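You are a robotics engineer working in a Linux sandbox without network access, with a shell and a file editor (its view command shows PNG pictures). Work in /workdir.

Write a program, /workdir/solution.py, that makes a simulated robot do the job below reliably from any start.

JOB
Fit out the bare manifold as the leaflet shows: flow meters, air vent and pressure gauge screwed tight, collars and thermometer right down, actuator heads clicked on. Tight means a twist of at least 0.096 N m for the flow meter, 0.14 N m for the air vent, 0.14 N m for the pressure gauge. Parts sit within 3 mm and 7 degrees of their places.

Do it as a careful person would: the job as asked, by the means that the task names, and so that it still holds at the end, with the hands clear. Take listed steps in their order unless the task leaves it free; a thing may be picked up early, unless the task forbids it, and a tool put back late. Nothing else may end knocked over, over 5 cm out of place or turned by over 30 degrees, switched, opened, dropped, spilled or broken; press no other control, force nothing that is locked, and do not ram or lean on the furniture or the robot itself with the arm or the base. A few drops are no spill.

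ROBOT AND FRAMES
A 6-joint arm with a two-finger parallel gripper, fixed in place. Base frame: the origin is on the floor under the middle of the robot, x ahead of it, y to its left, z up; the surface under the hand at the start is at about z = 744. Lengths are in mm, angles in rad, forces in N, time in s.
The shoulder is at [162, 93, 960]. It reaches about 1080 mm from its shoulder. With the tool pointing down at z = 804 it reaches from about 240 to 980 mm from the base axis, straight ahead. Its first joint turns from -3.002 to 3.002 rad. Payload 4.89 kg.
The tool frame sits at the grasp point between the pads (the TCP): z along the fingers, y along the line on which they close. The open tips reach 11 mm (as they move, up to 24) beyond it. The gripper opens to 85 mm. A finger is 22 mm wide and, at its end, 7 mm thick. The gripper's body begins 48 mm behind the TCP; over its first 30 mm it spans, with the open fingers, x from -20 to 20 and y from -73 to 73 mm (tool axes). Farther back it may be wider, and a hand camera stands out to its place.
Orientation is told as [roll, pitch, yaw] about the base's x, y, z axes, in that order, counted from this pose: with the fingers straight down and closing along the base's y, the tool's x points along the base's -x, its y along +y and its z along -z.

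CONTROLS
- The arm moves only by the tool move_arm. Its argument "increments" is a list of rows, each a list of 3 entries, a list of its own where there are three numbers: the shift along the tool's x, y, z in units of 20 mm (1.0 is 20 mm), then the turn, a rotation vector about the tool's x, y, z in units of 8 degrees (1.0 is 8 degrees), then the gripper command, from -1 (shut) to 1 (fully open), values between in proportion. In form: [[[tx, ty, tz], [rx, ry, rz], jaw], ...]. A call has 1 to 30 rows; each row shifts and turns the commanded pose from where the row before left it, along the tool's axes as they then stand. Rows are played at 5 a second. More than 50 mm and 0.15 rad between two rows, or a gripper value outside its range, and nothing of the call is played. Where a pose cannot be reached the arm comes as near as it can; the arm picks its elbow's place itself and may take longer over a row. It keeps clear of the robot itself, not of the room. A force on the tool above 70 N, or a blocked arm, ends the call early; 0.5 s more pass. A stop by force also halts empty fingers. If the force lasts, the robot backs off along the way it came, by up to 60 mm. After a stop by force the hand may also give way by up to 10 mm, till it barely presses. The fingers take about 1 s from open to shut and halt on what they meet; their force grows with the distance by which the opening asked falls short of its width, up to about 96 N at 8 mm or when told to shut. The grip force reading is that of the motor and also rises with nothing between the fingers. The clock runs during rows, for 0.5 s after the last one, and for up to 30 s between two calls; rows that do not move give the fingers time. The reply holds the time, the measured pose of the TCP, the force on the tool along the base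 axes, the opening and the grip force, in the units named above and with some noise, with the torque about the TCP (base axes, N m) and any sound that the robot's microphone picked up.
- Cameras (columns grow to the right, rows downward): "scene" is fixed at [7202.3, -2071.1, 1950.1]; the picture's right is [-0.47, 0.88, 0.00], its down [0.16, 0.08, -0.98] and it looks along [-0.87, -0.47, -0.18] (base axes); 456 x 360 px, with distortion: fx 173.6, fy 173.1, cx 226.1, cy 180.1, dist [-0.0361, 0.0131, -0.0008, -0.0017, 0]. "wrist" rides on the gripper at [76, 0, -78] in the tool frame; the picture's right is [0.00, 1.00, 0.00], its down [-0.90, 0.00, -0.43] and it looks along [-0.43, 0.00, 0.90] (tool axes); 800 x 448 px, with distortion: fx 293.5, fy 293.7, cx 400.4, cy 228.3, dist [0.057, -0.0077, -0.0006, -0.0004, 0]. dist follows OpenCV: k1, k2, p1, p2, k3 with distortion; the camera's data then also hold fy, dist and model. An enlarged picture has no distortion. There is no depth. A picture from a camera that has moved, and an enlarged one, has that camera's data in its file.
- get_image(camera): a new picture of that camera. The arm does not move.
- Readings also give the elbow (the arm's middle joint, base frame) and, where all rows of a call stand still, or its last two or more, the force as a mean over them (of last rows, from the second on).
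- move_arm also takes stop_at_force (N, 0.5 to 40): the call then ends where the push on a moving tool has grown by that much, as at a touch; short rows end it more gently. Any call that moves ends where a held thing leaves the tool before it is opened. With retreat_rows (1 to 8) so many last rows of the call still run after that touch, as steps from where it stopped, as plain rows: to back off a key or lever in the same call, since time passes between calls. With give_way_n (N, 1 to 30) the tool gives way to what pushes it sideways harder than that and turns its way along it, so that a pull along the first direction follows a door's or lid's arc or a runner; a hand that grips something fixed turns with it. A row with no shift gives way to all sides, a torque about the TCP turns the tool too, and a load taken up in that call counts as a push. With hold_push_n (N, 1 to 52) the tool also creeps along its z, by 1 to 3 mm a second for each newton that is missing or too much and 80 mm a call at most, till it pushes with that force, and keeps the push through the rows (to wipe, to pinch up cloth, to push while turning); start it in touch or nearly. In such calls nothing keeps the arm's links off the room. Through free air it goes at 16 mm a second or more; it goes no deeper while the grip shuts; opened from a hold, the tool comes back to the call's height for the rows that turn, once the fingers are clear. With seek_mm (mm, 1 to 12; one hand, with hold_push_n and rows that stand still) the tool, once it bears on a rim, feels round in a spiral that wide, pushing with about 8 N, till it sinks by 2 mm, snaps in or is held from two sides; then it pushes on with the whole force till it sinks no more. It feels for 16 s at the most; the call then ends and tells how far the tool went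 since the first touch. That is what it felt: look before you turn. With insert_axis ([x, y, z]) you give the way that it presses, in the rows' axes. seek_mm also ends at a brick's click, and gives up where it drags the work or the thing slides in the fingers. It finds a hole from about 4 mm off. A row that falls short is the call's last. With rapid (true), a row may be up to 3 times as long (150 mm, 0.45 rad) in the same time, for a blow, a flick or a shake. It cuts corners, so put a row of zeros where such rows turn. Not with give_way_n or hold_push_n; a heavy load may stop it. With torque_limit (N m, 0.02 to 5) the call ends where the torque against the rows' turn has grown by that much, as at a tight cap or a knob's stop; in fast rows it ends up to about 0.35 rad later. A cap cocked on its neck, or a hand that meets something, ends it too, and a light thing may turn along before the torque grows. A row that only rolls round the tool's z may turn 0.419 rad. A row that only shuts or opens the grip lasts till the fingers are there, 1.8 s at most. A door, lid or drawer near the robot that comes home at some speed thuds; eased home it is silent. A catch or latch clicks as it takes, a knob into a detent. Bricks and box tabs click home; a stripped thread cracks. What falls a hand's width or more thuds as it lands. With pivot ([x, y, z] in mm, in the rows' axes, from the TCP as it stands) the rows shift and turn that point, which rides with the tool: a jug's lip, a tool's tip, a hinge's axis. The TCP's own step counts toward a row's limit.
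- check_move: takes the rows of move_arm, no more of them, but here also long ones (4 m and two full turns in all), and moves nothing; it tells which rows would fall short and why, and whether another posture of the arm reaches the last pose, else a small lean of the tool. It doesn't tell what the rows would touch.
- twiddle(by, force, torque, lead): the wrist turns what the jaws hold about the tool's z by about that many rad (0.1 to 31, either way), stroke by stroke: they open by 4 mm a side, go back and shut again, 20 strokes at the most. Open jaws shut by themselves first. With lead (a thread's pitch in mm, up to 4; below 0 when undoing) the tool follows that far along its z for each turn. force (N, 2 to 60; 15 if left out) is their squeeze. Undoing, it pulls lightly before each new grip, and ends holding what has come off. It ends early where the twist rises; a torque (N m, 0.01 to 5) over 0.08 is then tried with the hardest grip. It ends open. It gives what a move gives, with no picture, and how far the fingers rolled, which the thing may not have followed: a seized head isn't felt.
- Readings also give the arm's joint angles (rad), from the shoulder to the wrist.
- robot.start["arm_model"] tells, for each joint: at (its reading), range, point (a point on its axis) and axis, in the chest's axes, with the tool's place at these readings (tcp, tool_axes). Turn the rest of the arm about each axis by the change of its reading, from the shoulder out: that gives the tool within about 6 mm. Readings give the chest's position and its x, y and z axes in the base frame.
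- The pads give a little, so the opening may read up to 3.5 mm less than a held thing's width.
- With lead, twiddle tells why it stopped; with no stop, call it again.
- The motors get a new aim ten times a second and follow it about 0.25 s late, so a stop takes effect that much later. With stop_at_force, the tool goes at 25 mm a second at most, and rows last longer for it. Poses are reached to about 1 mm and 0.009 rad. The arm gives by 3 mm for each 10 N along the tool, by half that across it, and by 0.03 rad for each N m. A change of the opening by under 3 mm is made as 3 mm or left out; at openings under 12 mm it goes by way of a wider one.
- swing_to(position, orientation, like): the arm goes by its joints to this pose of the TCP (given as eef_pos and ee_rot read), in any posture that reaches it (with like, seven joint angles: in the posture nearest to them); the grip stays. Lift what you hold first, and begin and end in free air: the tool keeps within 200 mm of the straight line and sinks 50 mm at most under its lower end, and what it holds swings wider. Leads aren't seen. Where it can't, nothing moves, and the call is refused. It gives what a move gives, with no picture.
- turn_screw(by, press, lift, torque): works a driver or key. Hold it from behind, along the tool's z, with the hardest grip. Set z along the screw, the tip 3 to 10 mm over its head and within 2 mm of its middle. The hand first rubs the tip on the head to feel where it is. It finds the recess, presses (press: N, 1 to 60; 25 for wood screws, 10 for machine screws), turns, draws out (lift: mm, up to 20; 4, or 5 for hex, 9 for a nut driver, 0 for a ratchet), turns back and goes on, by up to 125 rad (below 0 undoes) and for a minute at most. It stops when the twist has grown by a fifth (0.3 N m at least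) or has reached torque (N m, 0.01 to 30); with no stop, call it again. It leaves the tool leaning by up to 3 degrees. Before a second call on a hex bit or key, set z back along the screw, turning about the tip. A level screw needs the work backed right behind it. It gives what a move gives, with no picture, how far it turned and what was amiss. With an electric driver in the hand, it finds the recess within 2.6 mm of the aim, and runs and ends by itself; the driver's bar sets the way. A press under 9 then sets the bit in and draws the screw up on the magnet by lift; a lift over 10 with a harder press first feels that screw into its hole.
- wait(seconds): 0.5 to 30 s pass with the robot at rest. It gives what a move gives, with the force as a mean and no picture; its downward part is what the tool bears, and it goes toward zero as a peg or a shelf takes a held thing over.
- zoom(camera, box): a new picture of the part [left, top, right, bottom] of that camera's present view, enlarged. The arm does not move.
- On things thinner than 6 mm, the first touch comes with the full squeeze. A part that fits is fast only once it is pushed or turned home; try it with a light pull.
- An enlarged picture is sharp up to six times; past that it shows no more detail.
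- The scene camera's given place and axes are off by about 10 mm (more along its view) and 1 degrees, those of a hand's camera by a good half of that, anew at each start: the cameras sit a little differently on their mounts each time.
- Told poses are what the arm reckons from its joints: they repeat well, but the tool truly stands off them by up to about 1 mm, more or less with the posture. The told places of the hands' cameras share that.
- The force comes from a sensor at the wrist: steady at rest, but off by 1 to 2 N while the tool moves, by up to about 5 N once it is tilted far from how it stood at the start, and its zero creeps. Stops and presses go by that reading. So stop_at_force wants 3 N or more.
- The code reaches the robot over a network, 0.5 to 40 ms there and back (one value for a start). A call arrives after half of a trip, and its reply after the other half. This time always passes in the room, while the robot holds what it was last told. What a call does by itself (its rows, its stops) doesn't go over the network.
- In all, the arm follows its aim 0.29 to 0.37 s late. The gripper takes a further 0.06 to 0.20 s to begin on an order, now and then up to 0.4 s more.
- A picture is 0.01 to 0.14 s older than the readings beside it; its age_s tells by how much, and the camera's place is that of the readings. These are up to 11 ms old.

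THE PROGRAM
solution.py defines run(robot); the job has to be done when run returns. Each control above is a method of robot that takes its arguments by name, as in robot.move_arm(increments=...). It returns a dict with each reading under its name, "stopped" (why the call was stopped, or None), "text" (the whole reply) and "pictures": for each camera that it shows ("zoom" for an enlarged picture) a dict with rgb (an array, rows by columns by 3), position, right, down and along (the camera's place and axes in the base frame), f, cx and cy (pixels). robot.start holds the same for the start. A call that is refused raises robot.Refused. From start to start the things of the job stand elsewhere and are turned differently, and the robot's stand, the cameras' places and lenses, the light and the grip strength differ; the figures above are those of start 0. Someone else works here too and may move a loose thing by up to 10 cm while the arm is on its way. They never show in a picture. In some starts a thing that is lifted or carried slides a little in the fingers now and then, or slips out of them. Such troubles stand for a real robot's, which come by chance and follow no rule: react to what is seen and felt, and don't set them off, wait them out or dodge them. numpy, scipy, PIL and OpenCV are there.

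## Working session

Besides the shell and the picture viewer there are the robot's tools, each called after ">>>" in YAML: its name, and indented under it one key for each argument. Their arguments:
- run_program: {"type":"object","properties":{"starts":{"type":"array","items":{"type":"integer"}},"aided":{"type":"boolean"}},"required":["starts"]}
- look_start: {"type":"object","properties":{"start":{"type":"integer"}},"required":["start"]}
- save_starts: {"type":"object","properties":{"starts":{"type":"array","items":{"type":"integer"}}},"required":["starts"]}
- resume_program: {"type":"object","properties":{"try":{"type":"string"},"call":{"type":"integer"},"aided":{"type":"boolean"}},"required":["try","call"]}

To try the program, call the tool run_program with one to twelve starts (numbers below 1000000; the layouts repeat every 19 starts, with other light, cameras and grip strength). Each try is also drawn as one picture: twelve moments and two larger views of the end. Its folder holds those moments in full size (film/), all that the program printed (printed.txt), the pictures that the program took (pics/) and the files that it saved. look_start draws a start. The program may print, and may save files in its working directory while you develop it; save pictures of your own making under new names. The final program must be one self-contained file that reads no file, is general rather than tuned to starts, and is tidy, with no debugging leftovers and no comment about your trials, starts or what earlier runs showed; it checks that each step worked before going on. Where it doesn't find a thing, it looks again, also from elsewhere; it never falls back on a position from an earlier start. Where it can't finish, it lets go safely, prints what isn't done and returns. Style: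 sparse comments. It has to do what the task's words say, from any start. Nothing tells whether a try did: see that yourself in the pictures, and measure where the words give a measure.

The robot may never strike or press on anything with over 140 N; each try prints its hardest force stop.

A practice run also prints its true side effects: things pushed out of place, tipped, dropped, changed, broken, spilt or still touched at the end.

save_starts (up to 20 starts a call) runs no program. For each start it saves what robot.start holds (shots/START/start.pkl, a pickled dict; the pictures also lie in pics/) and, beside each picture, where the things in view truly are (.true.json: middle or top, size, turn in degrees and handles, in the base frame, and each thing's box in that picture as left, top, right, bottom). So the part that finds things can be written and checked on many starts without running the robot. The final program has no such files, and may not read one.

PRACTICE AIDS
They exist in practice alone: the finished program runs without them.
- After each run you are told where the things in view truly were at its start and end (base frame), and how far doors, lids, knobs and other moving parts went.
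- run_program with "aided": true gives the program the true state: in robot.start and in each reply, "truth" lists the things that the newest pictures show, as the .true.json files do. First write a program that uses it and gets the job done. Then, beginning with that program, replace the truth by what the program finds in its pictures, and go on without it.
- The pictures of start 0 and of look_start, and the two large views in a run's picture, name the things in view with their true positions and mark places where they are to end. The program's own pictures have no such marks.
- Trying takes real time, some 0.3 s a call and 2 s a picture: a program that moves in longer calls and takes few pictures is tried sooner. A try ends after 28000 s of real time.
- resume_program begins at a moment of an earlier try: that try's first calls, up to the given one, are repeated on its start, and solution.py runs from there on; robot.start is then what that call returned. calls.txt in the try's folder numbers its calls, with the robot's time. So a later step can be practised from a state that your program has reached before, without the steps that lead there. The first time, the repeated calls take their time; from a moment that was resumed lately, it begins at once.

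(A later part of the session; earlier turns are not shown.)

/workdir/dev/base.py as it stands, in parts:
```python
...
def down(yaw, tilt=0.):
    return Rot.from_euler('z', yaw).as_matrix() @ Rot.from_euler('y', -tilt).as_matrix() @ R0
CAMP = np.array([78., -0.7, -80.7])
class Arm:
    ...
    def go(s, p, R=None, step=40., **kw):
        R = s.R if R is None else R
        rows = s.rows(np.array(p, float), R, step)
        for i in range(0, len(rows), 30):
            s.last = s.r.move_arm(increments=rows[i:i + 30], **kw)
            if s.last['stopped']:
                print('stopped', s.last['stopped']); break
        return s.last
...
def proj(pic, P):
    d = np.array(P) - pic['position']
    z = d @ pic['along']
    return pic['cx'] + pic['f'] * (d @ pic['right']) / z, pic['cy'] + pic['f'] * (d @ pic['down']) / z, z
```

View /tmp/a.png

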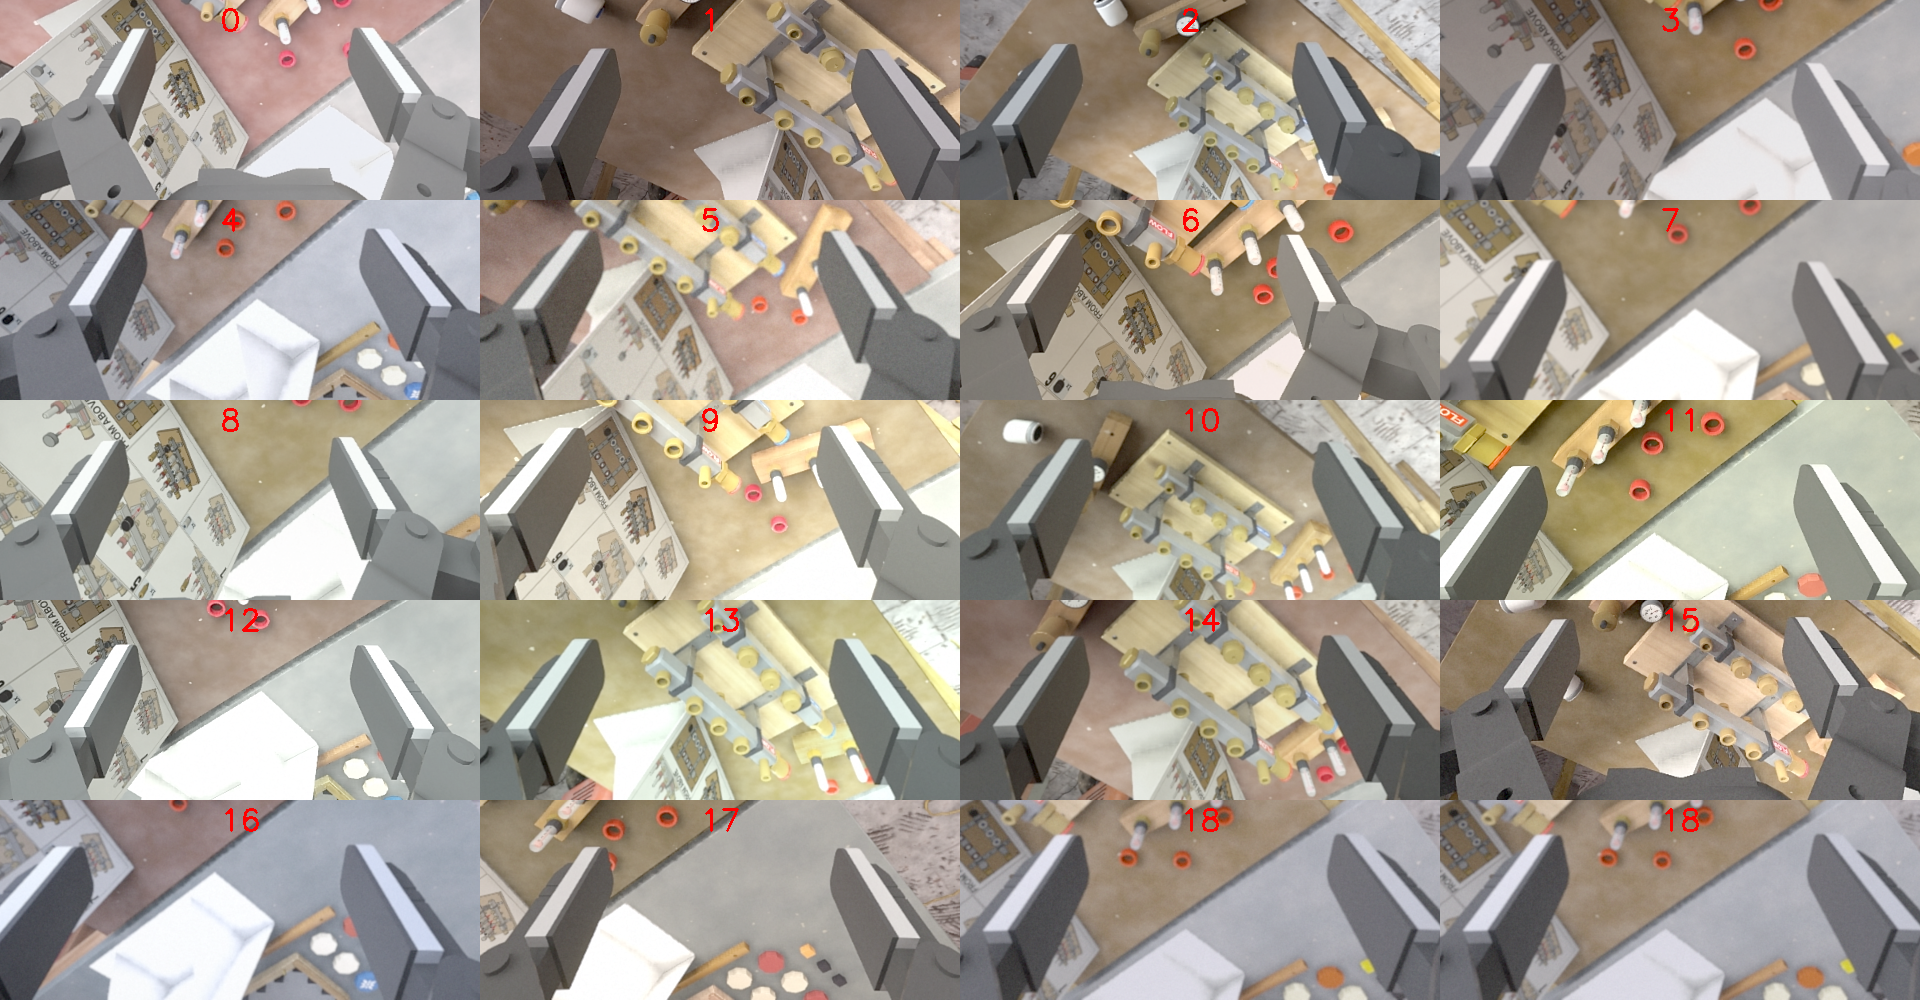

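>>> save_starts:
  starts: [19,20,21,22,23,24,25,26,27,28,29,30,31,32,33,34,35,36,37,38]

```text
shots/19: start.pkl, pics/000_scene.true.json, pics/000_wrist.true.json
shots/20: start.pkl, pics/000_scene.true.json, pics/000_wrist.true.json
shots/21: start.pkl, pics/000_scene.true.json, pics/000_wrist.true.json
shots/22: start.pkl, pics/000_scene.true.json, pics/000_wrist.true.json
shots/23: start.pkl, pics/000_scene.true.json, pics/000_wrist.true.json
shots/24: start.pkl, pics/000_scene.true.json, pics/000_wrist.true.json
shots/25: start.pkl, pics/000_scene.true.json, pics/000_wrist.true.json
shots/26: start.pkl, pics/000_scene.true.json, pics/000_wrist.true.json
shots/27: start.pkl, pics/000_scene.true.json, pics/000_wrist.true.json
shots/28: start.pkl, pics/000_scene.true.json, pics/000_wrist.true.json
shots/29: start.pkl, pics/000_scene.true.json, pics/000_wrist.true.json
shots/30: start.pkl, pics/000_scene.true.json, pics/000_wrist.true.json
shots/31: start.pkl, pics/000_scene.true.json, pics/000_wrist.true.json
shots/32: start.pkl, pics/000_scene.true.json, pics/000_wrist.true.json
shots/33: start.pkl, pics/000_scene.true.json, pics/000_wrist.true.json
shots/34: start.pkl, pics/000_scene.true.json, pics/000_wrist.true.json
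shots/35: start.pkl, pics/000_scene.true.json, pics/000_wrist.true.json
shots/36: start.pkl, pics/000_scene.true.json, pics/000_wrist.true.json
shots/37: start.pkl, pics/000_scene.true.json, pics/000_wrist.true.json
shots/38: start.pkl, pics/000_scene.true.json, pics/000_wrist.true.json
```

```bash
cd /workdir && python3 -c "
import json,pickle
for s in range(19,39):
    d=pickle.load(open(f'shots/{s}/start.pkl','rb'))
    print('==',s,s%19,d['eef_pos'],d['pictures']['wrist']['f'], d['pictures']['scene']['position'])
    seen={}
    for c in ['scene','wrist']:
        for t in json.load(open(f'shots/{s}/pics/000_{c}.true.json'))['things']:
            seen[(t['name'],tuple(t['centre']))]=t
    print('   ','; '.join(f\"{t['name'][:4]} {[int(x) for x in t['centre']]} {int(t['size'][2])} y{int(t['yaw'])} t{t['tilt']}\" for k,t in sorted(seen.items()) if t['name'][:4] in('actu','dial','leaf','pres') or t['tilt']))
"; python3 -c "
import pkgutil
print([m.name for m in pkgutil.iter_modules() if 'site-packages' in str(m.module_finder)])"; python3 --version
```

```text
== 19 0 [586.2, -245.3, 1115.4] 293.5 [  59.1 -503.2 1458.2]
    actu [174, -582, 771] 54 y-125 t0; actu [270, -631, 764] 54 y125 t90; actu [349, -690, 764] 54 y132 t90; dial [231, -456, 762] 37 y-58 t180; leaf [842, -442, 881] 273 y-154 t0; pres [368, -543, 783] 40 y-121 t0
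== 20 1 [260.3, -381.4, 1080.5] 293.5 [ 7220.7 -1481.2  2013.3]
    actu [246, -640, 767] 54 y20 t90; actu [246, -507, 768] 54 y51 t90; actu [412, -646, 768] 54 y-38 t90; dial [271, -355, 766] 37 y-37 t0; pres [368, -491, 787] 40 y-130 t0
== 21 2 [563.4, -2.4, 1116.2] 293.5 [ 402.9 -495.4 1446.1]
    actu [271, -664, 761] 54 y-141 t0; actu [369, -685, 754] 54 y-73 t90; actu [513, -848, 754] 54 y20 t90; dial [265, -579, 753] 37 y-30 t0; pres [379, -549, 774] 40 y-152 t0
== 22 3 [431.5, -46.7, 1044.7] 293.5 [  54.8 -493.3 1450.5]
    actu [206, -410, 756] 58 y-97 t90; actu [255, -495, 756] 58 y119 t90; actu [347, -626, 756] 58 y-9 t90; dial [267, -317, 755] 40 y38 t0; pres [384, -509, 777] 43 y-132 t0
== 23 4 [382.8, -449.3, 1131.7] 293.5 [ 407.9  637.4 1307.9]
    actu [211, -467, 763] 58 y-10 t90; actu [321, -575, 763] 58 y16 t90; actu [397, -636, 763] 58 y30 t90; dial [378, -409, 761] 40 y133 t92; pres [428, -509, 784] 43 y-126 t0
== 24 5 [630.7, 137.6, 1049.5] 293.5 [ 406.8 -496.9 1454.6]
    actu [280, -539, 762] 55 y-75 t90; actu [381, -708, 762] 55 y129 t90; actu [488, -701, 762] 55 y-157 t90; dial [455, -373, 760] 37 y10 t0; pres [516, -622, 781] 40 y-137 t0
== 25 6 [336.8, -272.1, 1099.3] 293.5 [ 404.7 -495.8 1461.9]
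    actu [228, -478, 769] 58 y-173 t90; actu [301, -523, 777] 58 y-138 t0; actu [383, -551, 769] 58 y-38 t90; dial [202, -389, 768] 40 y-110 t0; pres [370, -426, 790] 43 y-129 t0
== 26 7 [520.8, -16.9, 1109.5] 293.5 [  59.  -496.7 1447.9]
    actu [177, -582, 755] 54 y131 t90; actu [238, -667, 755] 54 y-140 t90; actu [504, -727, 755] 54 y2 t90; dial [277, -436, 754] 37 y78 t0; pres [318, -597, 775] 40 y-142 t0
== 27 8 [378.7, -308.8, 1134.2] 293.5 [ 226.8 -646.4 1451.1]
    actu [170, -580, 758] 54 y47 t90; actu [212, -651, 758] 54 y-151 t90; actu [270, -716, 758] 54 y15 t90; dial [211, -457, 757] 37 y104 t0; pres [371, -614, 777] 40 y-137 t0
== 28 9 [178.6, -422.9, 1071.0] 293.5 [ 397.1 -498.3 1459.7]
    actu [263, -589, 769] 52 y-140 t90; actu [358, -649, 769] 52 y43 t90; actu [482, -800, 769] 52 y-161 t90; dial [390, -386, 767] 36 y144 t0; pres [503, -609, 787] 38 y-143 t0
== 29 10 [403.2, -457.6, 1059.3] 293.5 [ 399.7 -646.4 1458.7]
    actu [263, -652, 768] 52 y154 t90; actu [392, -730, 768] 52 y174 t90; actu [597, -743, 768] 52 y15 t91; dial [295, -479, 766] 35 y-19 t0; pres [447, -602, 786] 38 y-117 t0
== 30 11 [458.9, -168.0, 1069.6] 293.5 [  56.4 -495.  1453.6]
    actu [166, -647, 760] 58 y-52 t90; actu [266, -723, 760] 58 y-71 t90; actu [305, -810, 760] 58 y166 t90; dial [298, -555, 758] 40 y143 t0; pres [362, -696, 780] 43 y-141 t0
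== 31 12 [275.4, -488.2, 1149.6] 293.5 [ 396.8 -640.8 1304.2]
    actu [41, -527, 770] 54 y-76 t90; actu [129, -570, 770] 54 y84 t90; actu [182, -638, 770] 54 y-111 t90; dial [163, -398, 774] 37 y42 t4; pres [206, -470, 789] 40 y-131 t0
== 32 13 [558.5, -50.1, 1065.0] 293.5 [ 225.  -496.1 1445.3]
    actu [176, -652, 760] 52 y-127 t0; actu [254, -772, 753] 52 y-82 t90; actu [322, -707, 753] 52 y45 t90; dial [268, -618, 752] 36 y8 t0; pres [323, -593, 772] 39 y-141 t0
== 33 14 [488.7, -145.3, 1100.7] 293.5 [ 404.7 -644.9 1461.3]
    actu [217, -505, 768] 58 y62 t90; actu [226, -612, 768] 58 y-54 t90; actu [314, -724, 768] 58 y174 t90; dial [338, -503, 766] 40 y149 t180; pres [359, -606, 789] 43 y-124 t0
== 34 15 [326.1, -403.1, 1111.5] 293.5 [ 403.7 -497.1 1445.6]
    actu [330, -564, 753] 58 y-74 t90; actu [464, -690, 753] 58 y10 t90; actu [647, -661, 753] 58 y121 t90; dial [485, -488, 752] 40 y-41 t0; pres [417, -496, 774] 43 y-135 t0
== 35 16 [249.5, -435.0, 1125.0] 293.5 [ 403.2 -643.2 1455.1]
    actu [106, -441, 762] 52 y-58 t90; actu [236, -576, 762] 52 y44 t91; actu [359, -652, 769] 52 y-119 t0; dial [321, -312, 761] 36 y-158 t0; pres [270, -508, 781] 38 y-132 t0
== 36 17 [502.6, -249.2, 1126.9] 293.5 [ 226.3 -648.1 1456.7]
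    actu [136, -645, 764] 58 y175 t90; actu [182, -760, 764] 58 y111 t90; actu [288, -916, 764] 58 y-84 t90; dial [275, -553, 759] 40 y-107 t40; pres [304, -644, 784] 43 y-139 t0
== 37 18 [560.0, -30.3, 1140.5] 293.5 [ 219.8 -642.1 1457.2]
    actu [161, -530, 766] 52 y86 t90; actu [274, -739, 766] 52 y-116 t90; actu [525, -709, 766] 52 y93 t90; dial [266, -552, 770] 36 y-128 t0; pres [321, -595, 784] 39 y-128 t0
== 38 0 [385.4, -232.9, 1065.2] 293.5 [ 7268.1 -2211.1  1780.6]
    actu [270, -631, 764] 54 y125 t90; actu [349, -690, 764] 54 y132 t90; dial [233, -456, 762] 37 y-59 t180; pres [368, -543, 783] 40 y-121 t0
['OpenGL', 'PIL', 'absl', 'etils', 'fsspec', 'glfw', 'importlib_resources', 'mujoco', 'numpy', 'scipy', 'typing_extensions', 'zipp']
Python 3.13.15
```

```bash
cd /workdir && cat >> dev/base.py <<'EOF'
def look(a, target, dist, yaw, tilt, zoomr=None, log=None, name='', off=0.25, plain=True):
    """camera at dist from target; target appears `off` rad above the picture's middle"""
    R = down(yaw, tilt)
    ang = np.radians(25.5) - off
    d = R @ np.array([-np.sin(ang), 0, np.cos(ang)])
    c = np.array(target) - dist * d
    p = c - R @ CAMP
    if np.linalg.norm(p[:2] - a.p[:2]) > 250:
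        a.go([a.p[0], a.p[1], max(a.p[2], 1050)])
        a.go([p[0], p[1], max(p[2], 1050)], R)
    a.go(p, R)
    a.last = a.r.wait(seconds=0.5)
    print(name, 'err', a.p - p, Rot.from_matrix(R.T @ a.R).as_rotvec(), a.last['joint angles'])
    r = a.r.get_image(camera='wrist'); pic = r['pictures']['wrist']
    log.append(dict(name=name, pic=pic, p=a.p, R=a.R, truth=r.get('truth')))
    if zoomr:
        x, y, z = proj(pic, target)
        h = zoomr * pic['f'] / z; w = h * 800 / 448
        r = a.r.zoom(camera='wrist', box=[int(max(0, x - w)), int(max(0, y - h)), int(min(800, x + w)), int(min(448, y + h))])
        log.append(dict(name=name + '_z', pic=r['pictures']['zoom'], p=a.p, R=a.R))
EOF
cat dev/base.py > solution.py; cat >> solution.py <<'EOF'
def run(robot):
    a = Arm(robot); log = []
    d = np.radians
    M = np.array([520., -330, 800])
    for yaw in (-45, 45, -135):
        a.go([520, -300, 1100], down(d(yaw)))
        a.last = robot.wait(seconds=0.5)
        r = robot.get_image(camera='wrist')
        print(r.keys())
        log.append(dict(name='cal', pic=r['pictures']['wrist'], p=a.p, R=a.R, truth=r['truth']))
    for yaw, tilt in ((-45, -25), (-45, 20), (-100, 15), (10, 15)):
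        look(a, M, 400, d(yaw), d(tilt), None, log, 'cal')
    look(a, M, 330, d(-45), d(-10), 130, log, 'man')
    look(a, M, 330, d(-45), d(15), 130, log, 'man')
    look(a, M, 330, d(-100), d(35), 130, log, 'man')
    look(a, M, 330, d(10), d(35), 130, log, 'man')
    T = dict(fm=[569, -132, 798], col=[648, -105, 751], vent=[429, -580, 798], gauge=[368, -543, 783], dial=[231, -456, 762], headup=[174, -582, 771], head=[270, -631, 764])
    for n, views in dict(fm=[(-20, -8), (-20, 30), (-70, 50)], col=[(-20, -8), (-70, 25)], vent=[(-60, -8), (-20, 30), (0, 50)], gauge=[(-60, -8), (0, 50)], dial=[(-70, -8), (-20, 35), (0, 50)], headup=[(-70, -8), (-30, 30), (-30, 55)], head=[(-70, -8), (-10, 30), (-120, 30)]).items():
        for yaw, tilt in views:
            look(a, T[n], 210, d(yaw), d(tilt), 48, log, n)
    pickle.dump(log, open('log.pkl', 'wb'))
EOF
```

```text
(no output)
```

>>> run_program:
  starts: [0]
  aided: true

```text
start 0: the program ran to its end; ended at 116 s after 117 calls; force stops 0; side effects: none; picture: runs/005_start0/film.png
truly, at the start (base frame, mm): locking collar middle [759.0, -70.0, 751.0], turned -146.0 degrees; locking collar middle [648.0, -105.0, 751.0], turned -118.0 degrees; locking collar middle [778.0, -188.0, 751.0], turned -122.0 degrees; flow meter middle [569.0, -132.0, 798.0], turned -126.0 degrees; flow meter middle [622.0, -170.0, 798.0], turned -126.0 degrees; flow meter middle [675.0, -209.0, 798.0], turned -126.0 degrees; actuator head middle [349.0, -690.0, 764.0], turned 132.0 degrees; air vent middle [429.0, -580.0, 798.0], turned -121.0 degrees; pressure gauge middle [368.0, -543.0, 783.0], turned -121.0 degrees; flow meter block middle [622.0, -170.0, 758.0], turned -36.0 degrees; gauge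 block middle [368.0, -543.0, 758.0], turned -31.0 degrees
truly, at the end (base frame, mm): actuator head middle [174.0, -582.0, 771.0], turned -125.0 degrees; actuator head middle [270.0, -631.0, 764.0], turned 125.0 degrees; actuator head middle [349.0, -690.0, 764.0], turned 132.0 degrees; air vent middle [429.0, -580.0, 798.0], turned -121.0 degrees
0.0, 1.688, 1.847, 1.806, 1.098]
cal err [ 0.126 -0.259 -0.615] [ 0.    -0.002  0.001] [-1.124, -0.072, 0.0, 1.789, 1.791, 1.318, -1.286]
man err [-0.413  0.423 -0.212] [-0.001  0.001 -0.005] [-0.85, 0.394, 0.0, 1.33, 1.55, 1.58, -0.066]
man err [ 0.297  0.213 -0.394] [0.    0.002 0.002] [-0.878, -0.065, 0.0, 1.995, 2.19, 1.546, -0.087]
man err [ 0.6   -0.239  0.06 ] [0.001 0.002 0.001] [-0.398, 0.126, 0.0, 1.955, 2.232, 2.162, 1.302]
man err [-0.118  0.921  0.86 ] [ 0.003 -0.005  0.001] [-1.41, -0.117, 0.0, 2.154, 2.032, 0.955, -1.583]
fm err [ 0.765 -0.861  0.593] [ 0.001 -0.004 -0.005] [-0.487, 0.372, 0.0, 1.691, 1.927, 1.59, -0.141]
fm err [ 0.288  0.759 -0.877] [ 0.002  0.002 -0.   ] [-0.574, 0.026, 0.0, 2.414, 2.953, 1.461, -0.195]
fm err [ 0.476 -0.021  1.176] [-0.002  0.001  0.   ] [-0.058, 0.319, 0.0, 2.314, 3.075, 2.351, 0.981]
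col err [-0.935 -0.461 -0.907] [-0.002 -0.001  0.002] [-0.396, 0.574, 0.0, 1.515, 1.951, 1.576, -0.045]
col err [0.095 0.157 0.361] [0.    0.003 0.   ] [-0.232, 0.38, 0.0, 1.981, 2.611, 1.929, 0.944]
vent err [-0.394  0.14   0.493] [ 0.002 -0.004  0.007] [-1.182, 0.738, 0.0, 1.101, 1.703, 1.592, -0.126]
vent err [ 0.388 -0.341  0.823] [-0.005  0.008 -0.   ] [-1.398, 0.382, 0.0, 1.862, 2.517, 1.124, -0.99]
vent err [-0.475  0.5   -0.624] [-0.001 -0.007  0.003] [-1.613, 0.471, 0.0, 1.871, 2.292, 0.691, -1.634]
gauge err [ 0.206 -0.16   0.493] [ 0.003 -0.004 -0.   ] [-1.241, 0.6, 0.0, 1.377, 1.845, 1.6, -0.192]
gauge err [-0.375 -0.1   -0.424] [-0.003 -0.001  0.001] [-1.728, 0.394, 0.0, 1.997, 2.201, 0.712, -1.815]
dial err [ 0.045 -0.244 -0.107] [ 0.001 -0.004 -0.006] [-1.449, 0.337, 0.0, 1.854, 2.056, 1.602, -0.23]
dial err [ 4.596 -5.093 -0.647] [0.017 0.05  0.069] [-1.869, 0.052, 0.0, 2.384, 2.487, 1.012, -1.431]
dial err [38.025  9.    14.276] [0.257 0.303 0.33 ] [-1.869, 0.052, 0.0, 2.384, 2.487, 1.012, -1.431]
headup err [0.345 0.156 0.093] [-0.001  0.    -0.005] [-1.555, 0.545, 0.0, 1.506, 1.916, 1.614, -0.335]
headup err [ 0.241 -0.186  0.323] [ 0.003 -0.001  0.   ] [-1.873, 0.26, 0.0, 2.091, 2.484, 1.059, -1.312]
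headup err [ 28.325 -16.337  16.069] [0.001 0.286 0.001] [-1.972, 0.272, 0.0, 2.171, 2.545, 0.904, -1.41]
head err [0.445 0.456 1.393] [-0.006 -0.006 -0.006] [-1.426, 0.707, 0.0, 1.244, 1.819, 1.592, -0.208]
head err [ 0.176 -0.161  0.223] [0.003 0.008 0.003] [-1.689, 0.452, 0.0, 1.792, 2.278, 1.054, -1.503]
head err [0.114 0.259 0.423] [-0.006  0.001  0.001] [-1.288, 0.461, 0.0, 1.895, 2.74, 1.936, 0.735]
```

```bash
cd /workdir; head -20 runs/005_start0/printed.txt; ls runs/005_start0; cat > dev/mont.py <<'EOF'
import cv2, numpy as np
def mont(ims, n, path='/tmp/a.png', labels=None):
    ims=[np.ascontiguousarray(i).copy() for i in ims]
    if labels is not None:
        for i,l in zip(ims,labels): cv2.putText(i,str(l),(5,20),0,0.6,(0,255,0),2)
    h=max(i.shape[0] for i in ims); w=max(i.shape[1] for i in ims)
    ims=[np.pad(i,((0,h-i.shape[0]),(0,w-i.shape[1]),(0,0))) for i in ims]
    while len(ims)%n: ims.append(np.zeros_like(ims[0]))
    cv2.imwrite(path,np.vstack([np.hstack(ims[i:i+n]) for i in range(0,len(ims),n)])[:,:,::-1])
EOF
cd dev; python3 -c "
from mont import *
import pickle
L=pickle.load(open('../runs/005_start0/log.pkl','rb'))
Z=[(i,l) for i,l in enumerate(L) if l['name']=='man_z']
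mont([l['pic']['rgb'][::-1,::-1] for i,l in Z],2,'/tmp/a.png',[i for i,l in Z])
Z=[(i,l) for i,l in enumerate(L) if l['name'].endswith('_z') and l['name']!='man_z']
mont([l['pic']['rgb'][::-1,::-1][:,210:590] for i,l in Z[:10]],5,'/tmp/b.png',[i for i,l in Z])
mont([l['pic']['rgb'][::-1,::-1][:,210:590] for i,l in Z[10:]],5,'/tmp/c.png',[i for i,l in Z[10:]])
"
```

```text
dict_keys(['stopped', 'text', 'taken', 'truth', 'pictures'])
dict_keys(['stopped', 'text', 'taken', 'truth', 'pictures'])
dict_keys(['stopped', 'text', 'taken', 'truth', 'pictures'])
cal err [-0.348 -0.442  0.089] [-0.001 -0.001  0.001] [-0.84, 0.845, 0.0, 0.464, 0.874, 1.592, -0.047]
cal err [ 0.079  0.531 -0.477] [0.001 0.002 0.002] [-0.899, -0.288, 0.0, 2.066, 2.124, 1.532, -0.105]
cal err [ 0.08  -0.283  0.985] [-0.002 -0.002 -0.   ] [-0.632, 0.038, 0.0, 1.688, 1.847, 1.806, 1.098]
cal err [ 0.126 -0.259 -0.615] [ 0.    -0.002  0.001] [-1.124, -0.072, 0.0, 1.789, 1.791, 1.318, -1.286]
man err [-0.413  0.423 -0.212] [-0.001  0.001 -0.005] [-0.85, 0.394, 0.0, 1.33, 1.55, 1.58, -0.066]
man err [ 0.297  0.213 -0.394] [0.    0.002 0.002] [-0.878, -0.065, 0.0, 1.995, 2.19, 1.546, -0.087]
man err [ 0.6   -0.239  0.06 ] [0.001 0.002 0.001] [-0.398, 0.126, 0.0, 1.955, 2.232, 2.162, 1.302]
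man err [-0.118  0.921  0.86 ] [ 0.003 -0.005  0.001] [-1.41, -0.117, 0.0, 2.154, 2.032, 0.955, -1.583]
fm err [ 0.765 -0.861  0.593] [ 0.001 -0.004 -0.005] [-0.487, 0.372, 0.0, 1.691, 1.927, 1.59, -0.141]
fm err [ 0.288  0.759 -0.877] [ 0.002  0.002 -0.   ] [-0.574, 0.026, 0.0, 2.414, 2.953, 1.461, -0.195]
fm err [ 0.476 -0.021  1.176] [-0.002  0.001  0.   ] [-0.058, 0.319, 0.0, 2.314, 3.075, 2.351, 0.981]
col err [-0.935 -0.461 -0.907] [-0.002 -0.001  0.002] [-0.396, 0.574, 0.0, 1.515, 1.951, 1.576, -0.045]
col err [0.095 0.157 0.361] [0.    0.003 0.   ] [-0.232, 0.38, 0.0, 1.981, 2.611, 1.929, 0.944]
vent err [-0.394  0.14   0.493] [ 0.002 -0.004  0.007] [-1.182, 0.738, 0.0, 1.101, 1.703, 1.592, -0.126]
vent err [ 0.388 -0.341  0.823] [-0.005  0.008 -0.   ] [-1.398, 0.382, 0.0, 1.862, 2.517, 1.124, -0.99]
vent err [-0.475  0.5   -0.624] [-0.001 -0.007  0.003] [-1.613, 0.471, 0.0, 1.871, 2.292, 0.691, -1.634]
gauge err [ 0.206 -0.16   0.493] [ 0.003 -0.004 -0.   ] [-1.241, 0.6, 0.0, 1.377, 1.845, 1.6, -0.192]
calls.txt
film
film.png
log.pkl
pics
printed.txt
solution.py
```

View /tmp/a.png

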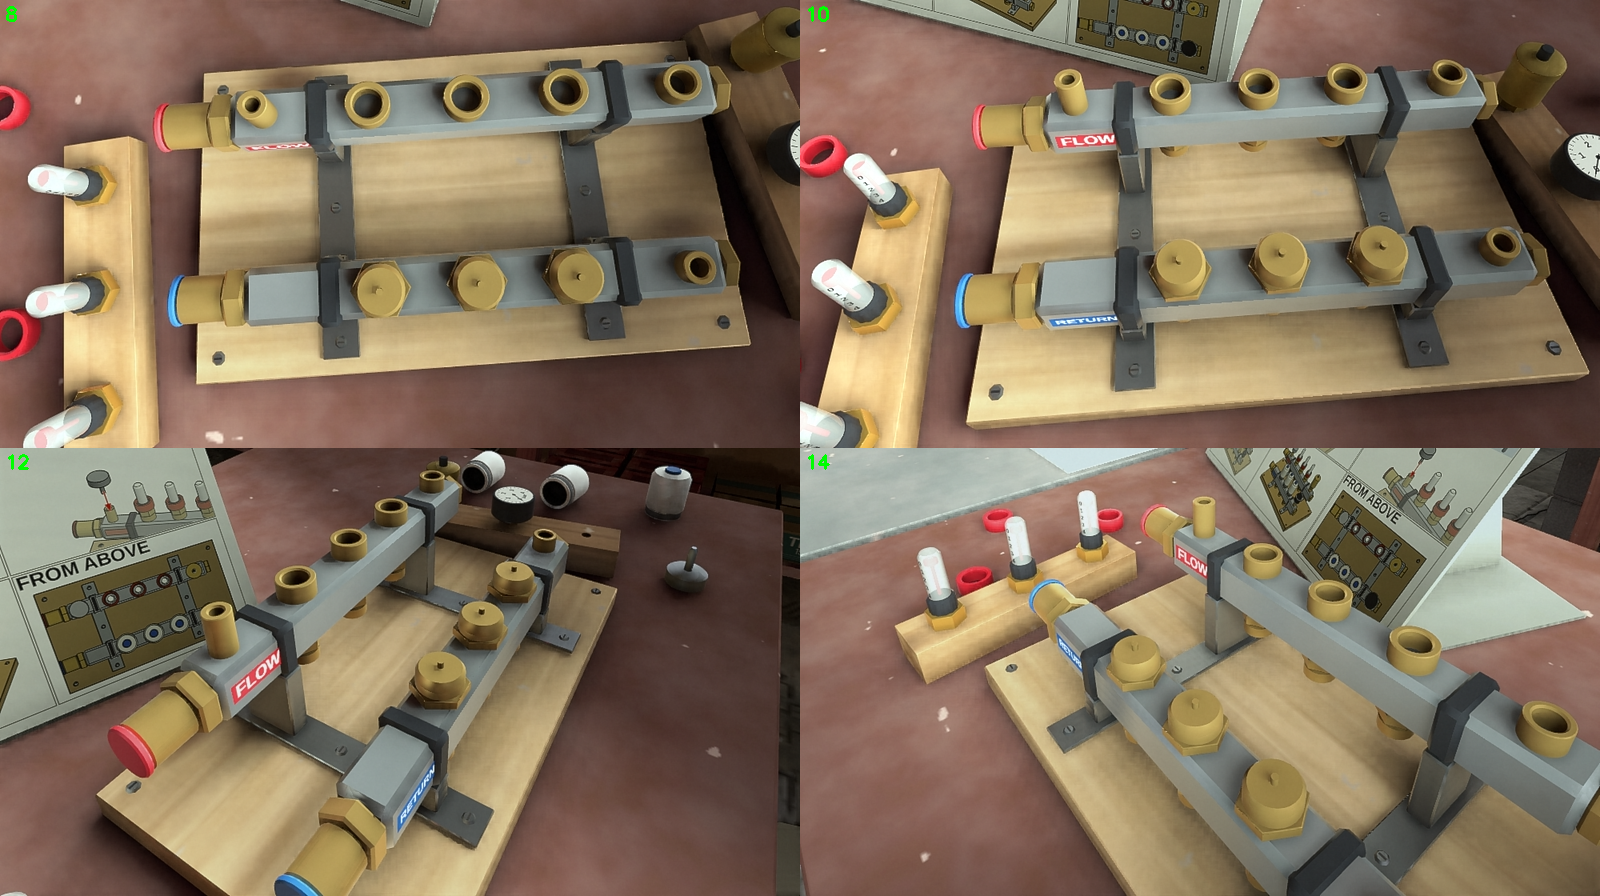

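View /tmp/b.png

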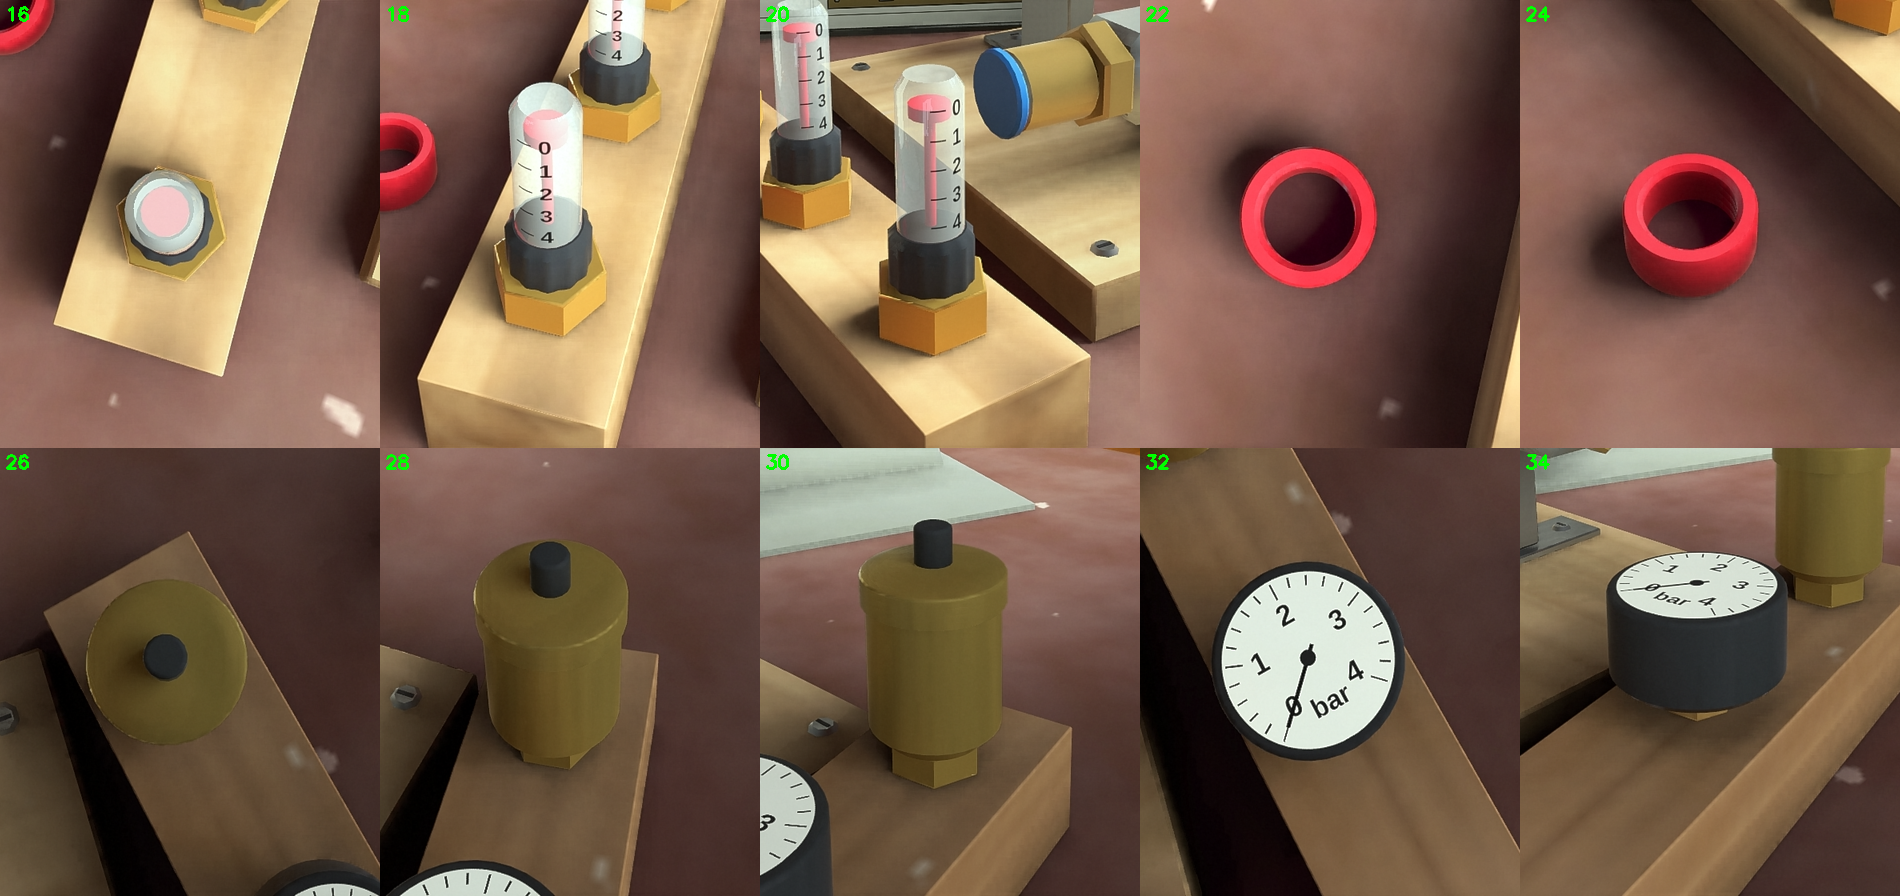

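View /tmp/c.png

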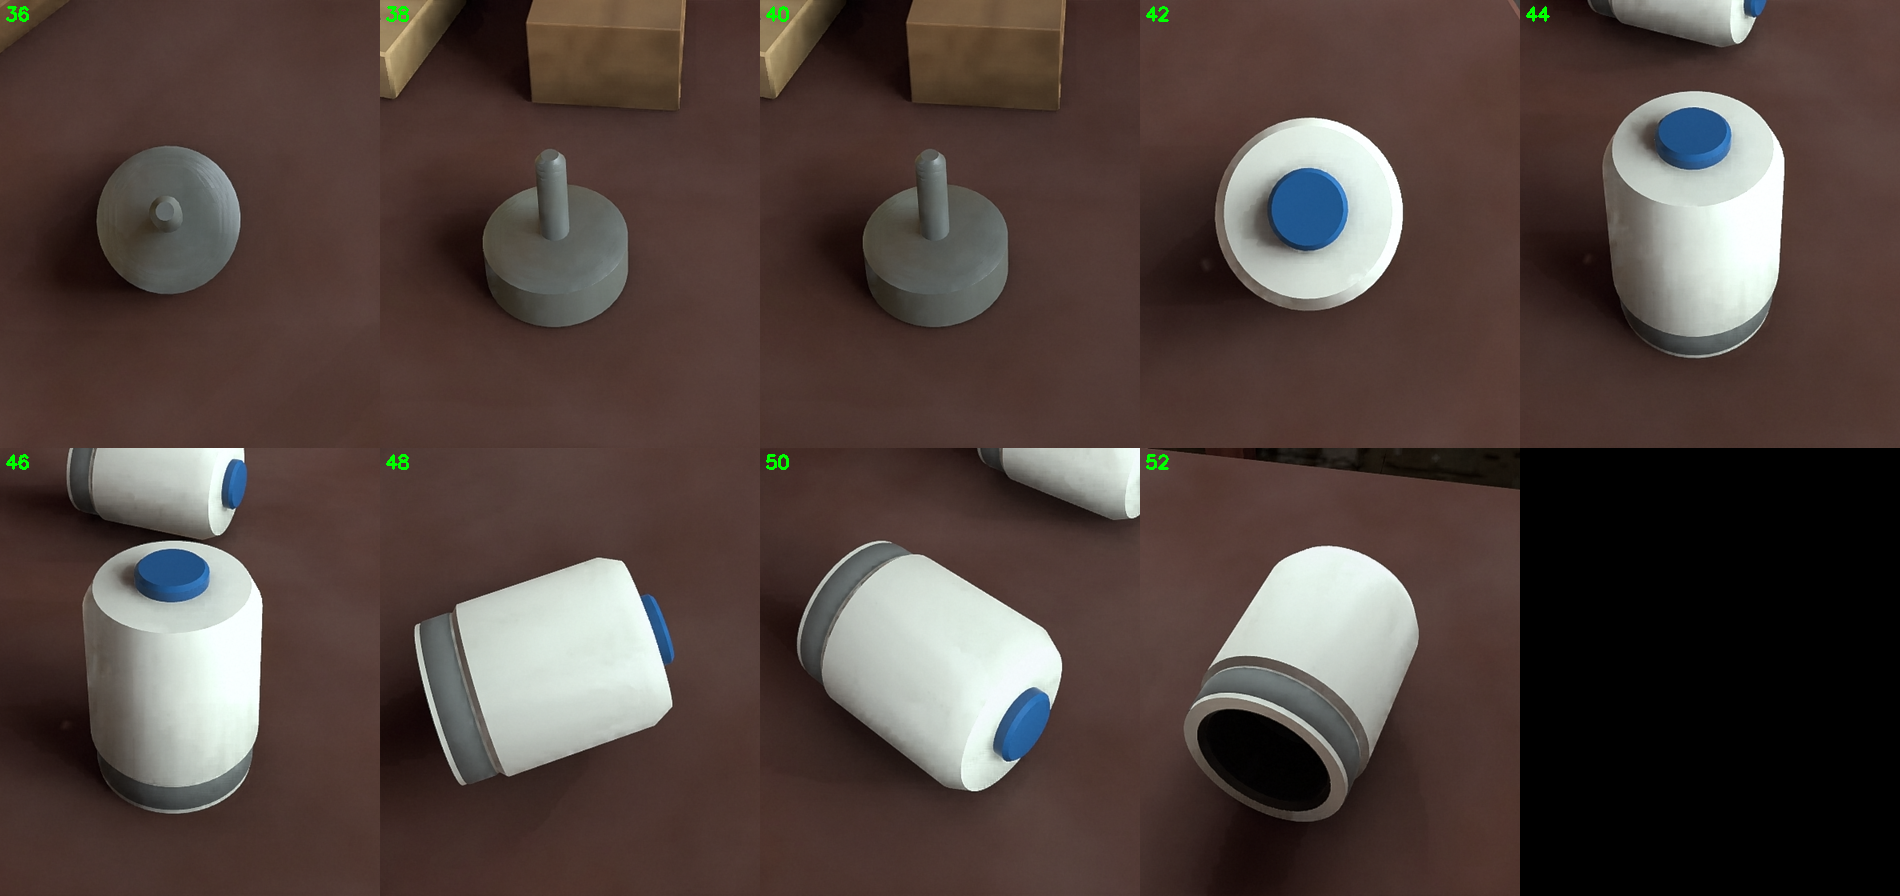

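```bash
cd /workdir/dev && cat > cal0.py <<'EOF'
from base import *
import time, sys
from scipy.optimize import least_squares
from scipy.sparse import coo_matrix
from scipy.sparse.csgraph import connected_components
def axes(pic):
    return Rot.from_matrix(np.array([pic['right'],pic['down'],pic['along']]).T).as_matrix()
def norm_pts(pic, uv):
    K=np.array([[pic['f'],0,pic['cx']],[0,pic.get('fy',pic['f']),pic['cy']],[0,0,1]])
    return cv2.undistortPointsIter(np.array(uv,float).reshape(-1,1,2),K,np.array(pic.get('dist',np.zeros(5)),float),None,None,(cv2.TERM_CRITERIA_COUNT,20,0)).reshape(-1,2)
def feats(pic):
    g=cv2.cvtColor(pic['rgb'],cv2.COLOR_RGB2GRAY)
    g=cv2.createCLAHE(2.,(8,4)).apply(g)
    m=np.full(g.shape,255,np.uint8)
    if 'dist' in pic:
        m[255:,:335]=0; m[255:,465:]=0; m[400:]=0
    k,d=cv2.SIFT_create(2500,contrastThreshold=0.02,enable_precise_upscale=True).detectAndCompute(g,m)
    d=np.sqrt(d/d.sum(1,keepdims=True))
    return norm_pts(pic,[p.pt for p in k]),d
def calib(pics, intr=True):
    F=[feats(p) for p in pics]
    A=np.array([axes(p) for p in pics]); C=np.array([p['position'] for p in pics])
    off=np.cumsum([0]+[len(f[0]) for f in F])
    xy=np.vstack([f[0] for f in F]); view=np.repeat(np.arange(len(F)),np.diff(off))
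    pairs=[]
    for i in range(len(F)):
        for j in range(i):
            S=F[i][1]@F[j][1].T
            b=S.argmax(1); s1=S[np.arange(len(S)),b]; back=S.argmax(0)
            S[np.arange(len(S)),b]=0; s2=S.max(1)
            ok=(back[b]==np.arange(len(S)))&((1-s1)<0.7*(1-s2))
            pairs.append(np.c_[np.nonzero(ok)[0]+off[i],b[ok]+off[j]])
    pairs=np.vstack(pairs)
    def rays(x,idx):
        v=np.c_[xy[idx]*(1+x[6])+x[7:9],np.ones(len(idx))]
        v=v@Rot.from_rotvec(x[:3]).as_matrix().T
        v=np.einsum('nij,nj->ni',A[view[idx]],v); v/=np.linalg.norm(v,axis=1,keepdims=True)
        return (C+A@x[3:6])[view[idx]],v
    def gap(x,P):
        o1,v1=rays(x,P[:,0]); o2,v2=rays(x,P[:,1])
        b=o2-o1; n1=np.cross(b,v1); n2=np.cross(b,v2)
        return 293*(n1*v2).sum(1)/np.sqrt((n1**2).sum(1)+(n2**2).sum(1))
    sig=np.array([.02,.02,.02,10,10,15]+([.01,.01,.01] if intr else [1e-6]*3))
    x=np.zeros(9)
    P=pairs[np.abs(gap(x,pairs))<25]
    for fs in (3,0.7):
        x=least_squares(lambda u:np.r_[gap(u*sig,P),u],x/sig,loss='cauchy',f_scale=fs).x*sig
    P=pairs[np.abs(gap(x,pairs))<1.2]
    print(len(pairs),len(P),'epi',np.degrees(x[:3]),x[3:6],x[6:]*293)
    n=len(xy); _,lab=connected_components(coo_matrix((np.ones(len(P)),(P[:,0],P[:,1])),shape=(n,n)),directed=False)
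    cnt=np.bincount(lab); idx=np.nonzero(cnt[lab]>=3)[0]
    _,t=np.unique(lab[idx],return_inverse=True)
    def res(x,full=False):
        o,v=rays(x,idx)
        Q=np.eye(3)-v[:,:,None]*v[:,None,:]
        H=np.zeros((t.max()+1,3,3)); g=np.zeros((t.max()+1,3))
        np.add.at(H,t,Q); np.add.at(g,t,np.einsum('nij,nj->ni',Q,o))
        X=np.linalg.solve(H+1e-9*np.eye(3),g[:,:,None])[:,:,0]
        d=X[t]-o
        e=293*np.einsum('nij,nj->ni',Q,d)/np.linalg.norm(d,axis=1,keepdims=True)
        return (X,e) if full else e.ravel()
    s=least_squares(lambda u:np.r_[res(u*sig),0.3*u],x/sig,loss='cauchy',f_scale=0.4); x=s.x*sig
    X,e=res(x,True)
    print(t.max()+1,'ba ',np.degrees(x[:3]),x[3:6],x[6:]*293,'med',np.median(np.linalg.norm(e,axis=1)))
    print('  sd',np.sqrt(np.diag(np.linalg.inv(s.jac.T@s.jac)))*sig*0.3*np.array([57.3]*3+[1]*3+[293]*3))
    print('  per view mean err',[np.round(np.linalg.norm(np.median(e[view[idx]==k],0)),2).item() for k in range(len(F))])
    return x,X
if __name__=='__main__':
    L=pickle.load(open('../runs/005_start0/log.pkl','rb'))
    for l in L[:8]:
        print(l['R'].T@(l['pic']['position']-l['p']),np.degrees(Rot.from_matrix(l['R'].T@axes(l['pic'])).as_rotvec()))
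    for sel in ([0,1,2,3,4,5,6],[0,1,2,3,4,5,6,7,9,11,13],[7,9,11,13],[8,10,12,14],[0,1,2,3,4,5,6]+list(range(7,53,2))):
        for intr in (False,True):
            t=time.time(); x,X=calib([L[i]['pic'] for i in sel],intr); print('  t',time.time()-t)
EOF
python3 cal0.py
```

```text
[ 77.035  -0.717 -79.169] [-20.015 -19.977  88.506]
[ 76.946  -0.851 -78.946] [-20.022 -19.993  88.409]
[ 76.941  -1.061 -78.804] [-19.95  -19.994  88.477]
[ 76.915  -0.624 -78.939] [-20.052 -19.878  88.483]
[ 77.001  -1.008 -78.995] [-20.011 -19.988  88.456]
[ 76.996  -0.915 -79.032] [-19.947 -19.996  88.445]
[ 77.23   -0.536 -78.782] [-19.993 -20.018  88.496]
[ 76.907  -0.64  -78.651] [-20.055 -19.981  88.525]
2465 1429 epi [0.136 0.542 0.22 ] [ -5.406   3.441 -15.205] [-0.  0.  0.]
217 ba  [0.141 0.561 0.212] [ -5.566   3.446 -14.709] [-0.  0.  0.] med 0.2498325005218754
  sd [0.019 0.027 0.047 0.191 0.22  0.692 0.    0.    0.   ]
  per view mean err [0.07, 0.07, 0.02, 0.15, 0.07, 0.03, 0.11]
  t 0.7515413761138916
2465 1429 epi [0.166 0.51  0.223] [ -5.681   3.112 -15.108] [-0.438  0.389  0.308]
217 ba  [0.055 0.536 0.219] [ -6.278   3.245 -15.457] [-1.039  0.648 -0.445] med 0.24439795688880755
  sd [0.085 0.028 0.047 0.234 0.239 1.074 0.654 0.126 0.513]
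  per view mean err [0.05, 0.01, 0.03, 0.11, 0.03, 0.02, 0.06]
  t 0.7158205509185791
6425 3839 epi [0.111 0.501 0.358] [ -5.378   3.177 -15.212] [-0.  0.  0.]
447 ba  [0.131 0.46  0.378] [ -5.095   3.255 -14.45 ] [-0.  0.  0.] med 0.3320078664877696
  sd [0.014 0.018 0.025 0.127 0.139 0.347 0.    0.    0.   ]
  per view mean err [0.08, 0.07, 0.02, 0.21, 0.06, 0.05, 0.03, 0.14, 0.06, 0.1, 0.22]
  t 1.0721104145050049
6425 3850 epi [0.12  0.462 0.374] [ -5.522   2.592 -16.682] [-1.869  0.313  0.328]
448 ba  [0.161 0.428 0.391] [ -5.441   2.899 -15.373] [-1.047  0.426  0.378] med 0.33223454732599567
  sd [0.044 0.02  0.025 0.15  0.157 0.423 0.343 0.101 0.266]
  per view mean err [0.06, 0.04, 0.02, 0.21, 0.02, 0.04, 0.02, 0.13, 0.05, 0.12, 0.2]
  t 1.1339645385742188
554 268 epi [0.039 0.453 0.395] [-4.257 -0.849 -1.534] [-0.  0.  0.]
42 ba  [0.089 0.569 0.333] [-5.035 -1.673  2.076] [-0. -0.  0.] med 0.19194636459751985
  sd [ 0.093  0.085  0.127  0.57   3.507 13.668  0.     0.     0.   ]
  per view mean err [0.03, 0.07, 0.06, 0.09]
  t 0.2992839813232422
554 268 epi [0.041 0.461 0.387] [-4.267 -1.423 -1.756] [-1.198  0.004  0.206]
42 ba  [0.193 0.707 0.216] [-4.513 -3.305 -0.155] [-3.594 -0.677  1.432] med 0.15672028995793041
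  sd [ 0.315  0.137  0.138  0.654  3.56  13.73   1.195  0.664  1.547]
  per view mean err [0.01, 0.03, 0.03, 0.02]
  t 0.31152892112731934
425 164 epi [0.045 0.312 0.502] [-3.837 -0.818 -1.001] [-0.  0. -0.]
16 ba  [0.043 0.692 0.542] [-6.507 -1.123  1.531] [-0.  0. -0.] med 0.41947116737201584
  sd [ 0.197  0.339  0.212  1.779  3.727 14.009  0.     0.     0.   ]
  per view mean err [0.2, 0.24, 0.17, 0.18]
  t 0.26630330085754395
425 425 epi [0.292 0.043 0.   ] [    0.12    -69.308 -1260.59 ] [-292.999    0.054   -0.339]
64 ba  [0.961 0.018 0.   ] [    0.029    -0.728 -3647.607] [-293.004    0.023   -0.93 ] med 0.022296353754434506
  sd [   1.03     0.526    1.146    9.937   10.025 3152.255    0.084    2.625    3.076]
  per view mean err [0.02, 0.03, 0.01, 0.02]
  t 0.3653087615966797
23703 8190 epi [0.117 0.524 0.169] [ -4.96    3.133 -14.487] [-0.  0.  0.]
1027 ba  [0.103 0.51  0.178] [ -4.926   3.056 -14.558] [-0.  0. -0.] med 0.3512514908233546
  sd [0.008 0.008 0.007 0.062 0.067 0.069 0.    0.    0.   ]
  per view mean err [0.03, 0.08, 0.04, 0.24, 0.05, 0.05, 0.06, 0.12, 0.08, 0.15, 0.31, 0.16, 0.08, 0.2, 0.11, 0.34, 0.18, 0.03, 0.07, 0.06, 0.11, 0.08, 0.03, 0.02, 0.04, 0.1, 0.13, 0.03, 0.13, 0.14]
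  t 3.5441319942474365
23703 8198 epi [0.127 0.471 0.169] [ -5.142   3.109 -14.954] [-0.464  0.437  0.058]
1031 ba  [0.089 0.471 0.177] [ -5.126   3.076 -14.876] [-0.248  0.373 -0.089] med 0.3466513948476782
  sd [0.02  0.011 0.007 0.072 0.073 0.129 0.105 0.07  0.127]
  per view mean err [0.04, 0.06, 0.03, 0.25, 0.04, 0.05, 0.05, 0.13, 0.08, 0.15, 0.29, 0.17, 0.06, 0.18, 0.1, 0.31, 0.19, 0.03, 0.09, 0.04, 0.12, 0.07, 0.03, 0.02, 0.03, 0.09, 0.13, 0.03, 0.1, 0.18]
  t 4.149728775024414/workdir/dev/cal0.py:42: RuntimeWarning: invalid value encountered in divide
  return 293*(n1*v2).sum(1)/np.sqrt((n1**2).sum(1)+(n2**2).sum(1))
```

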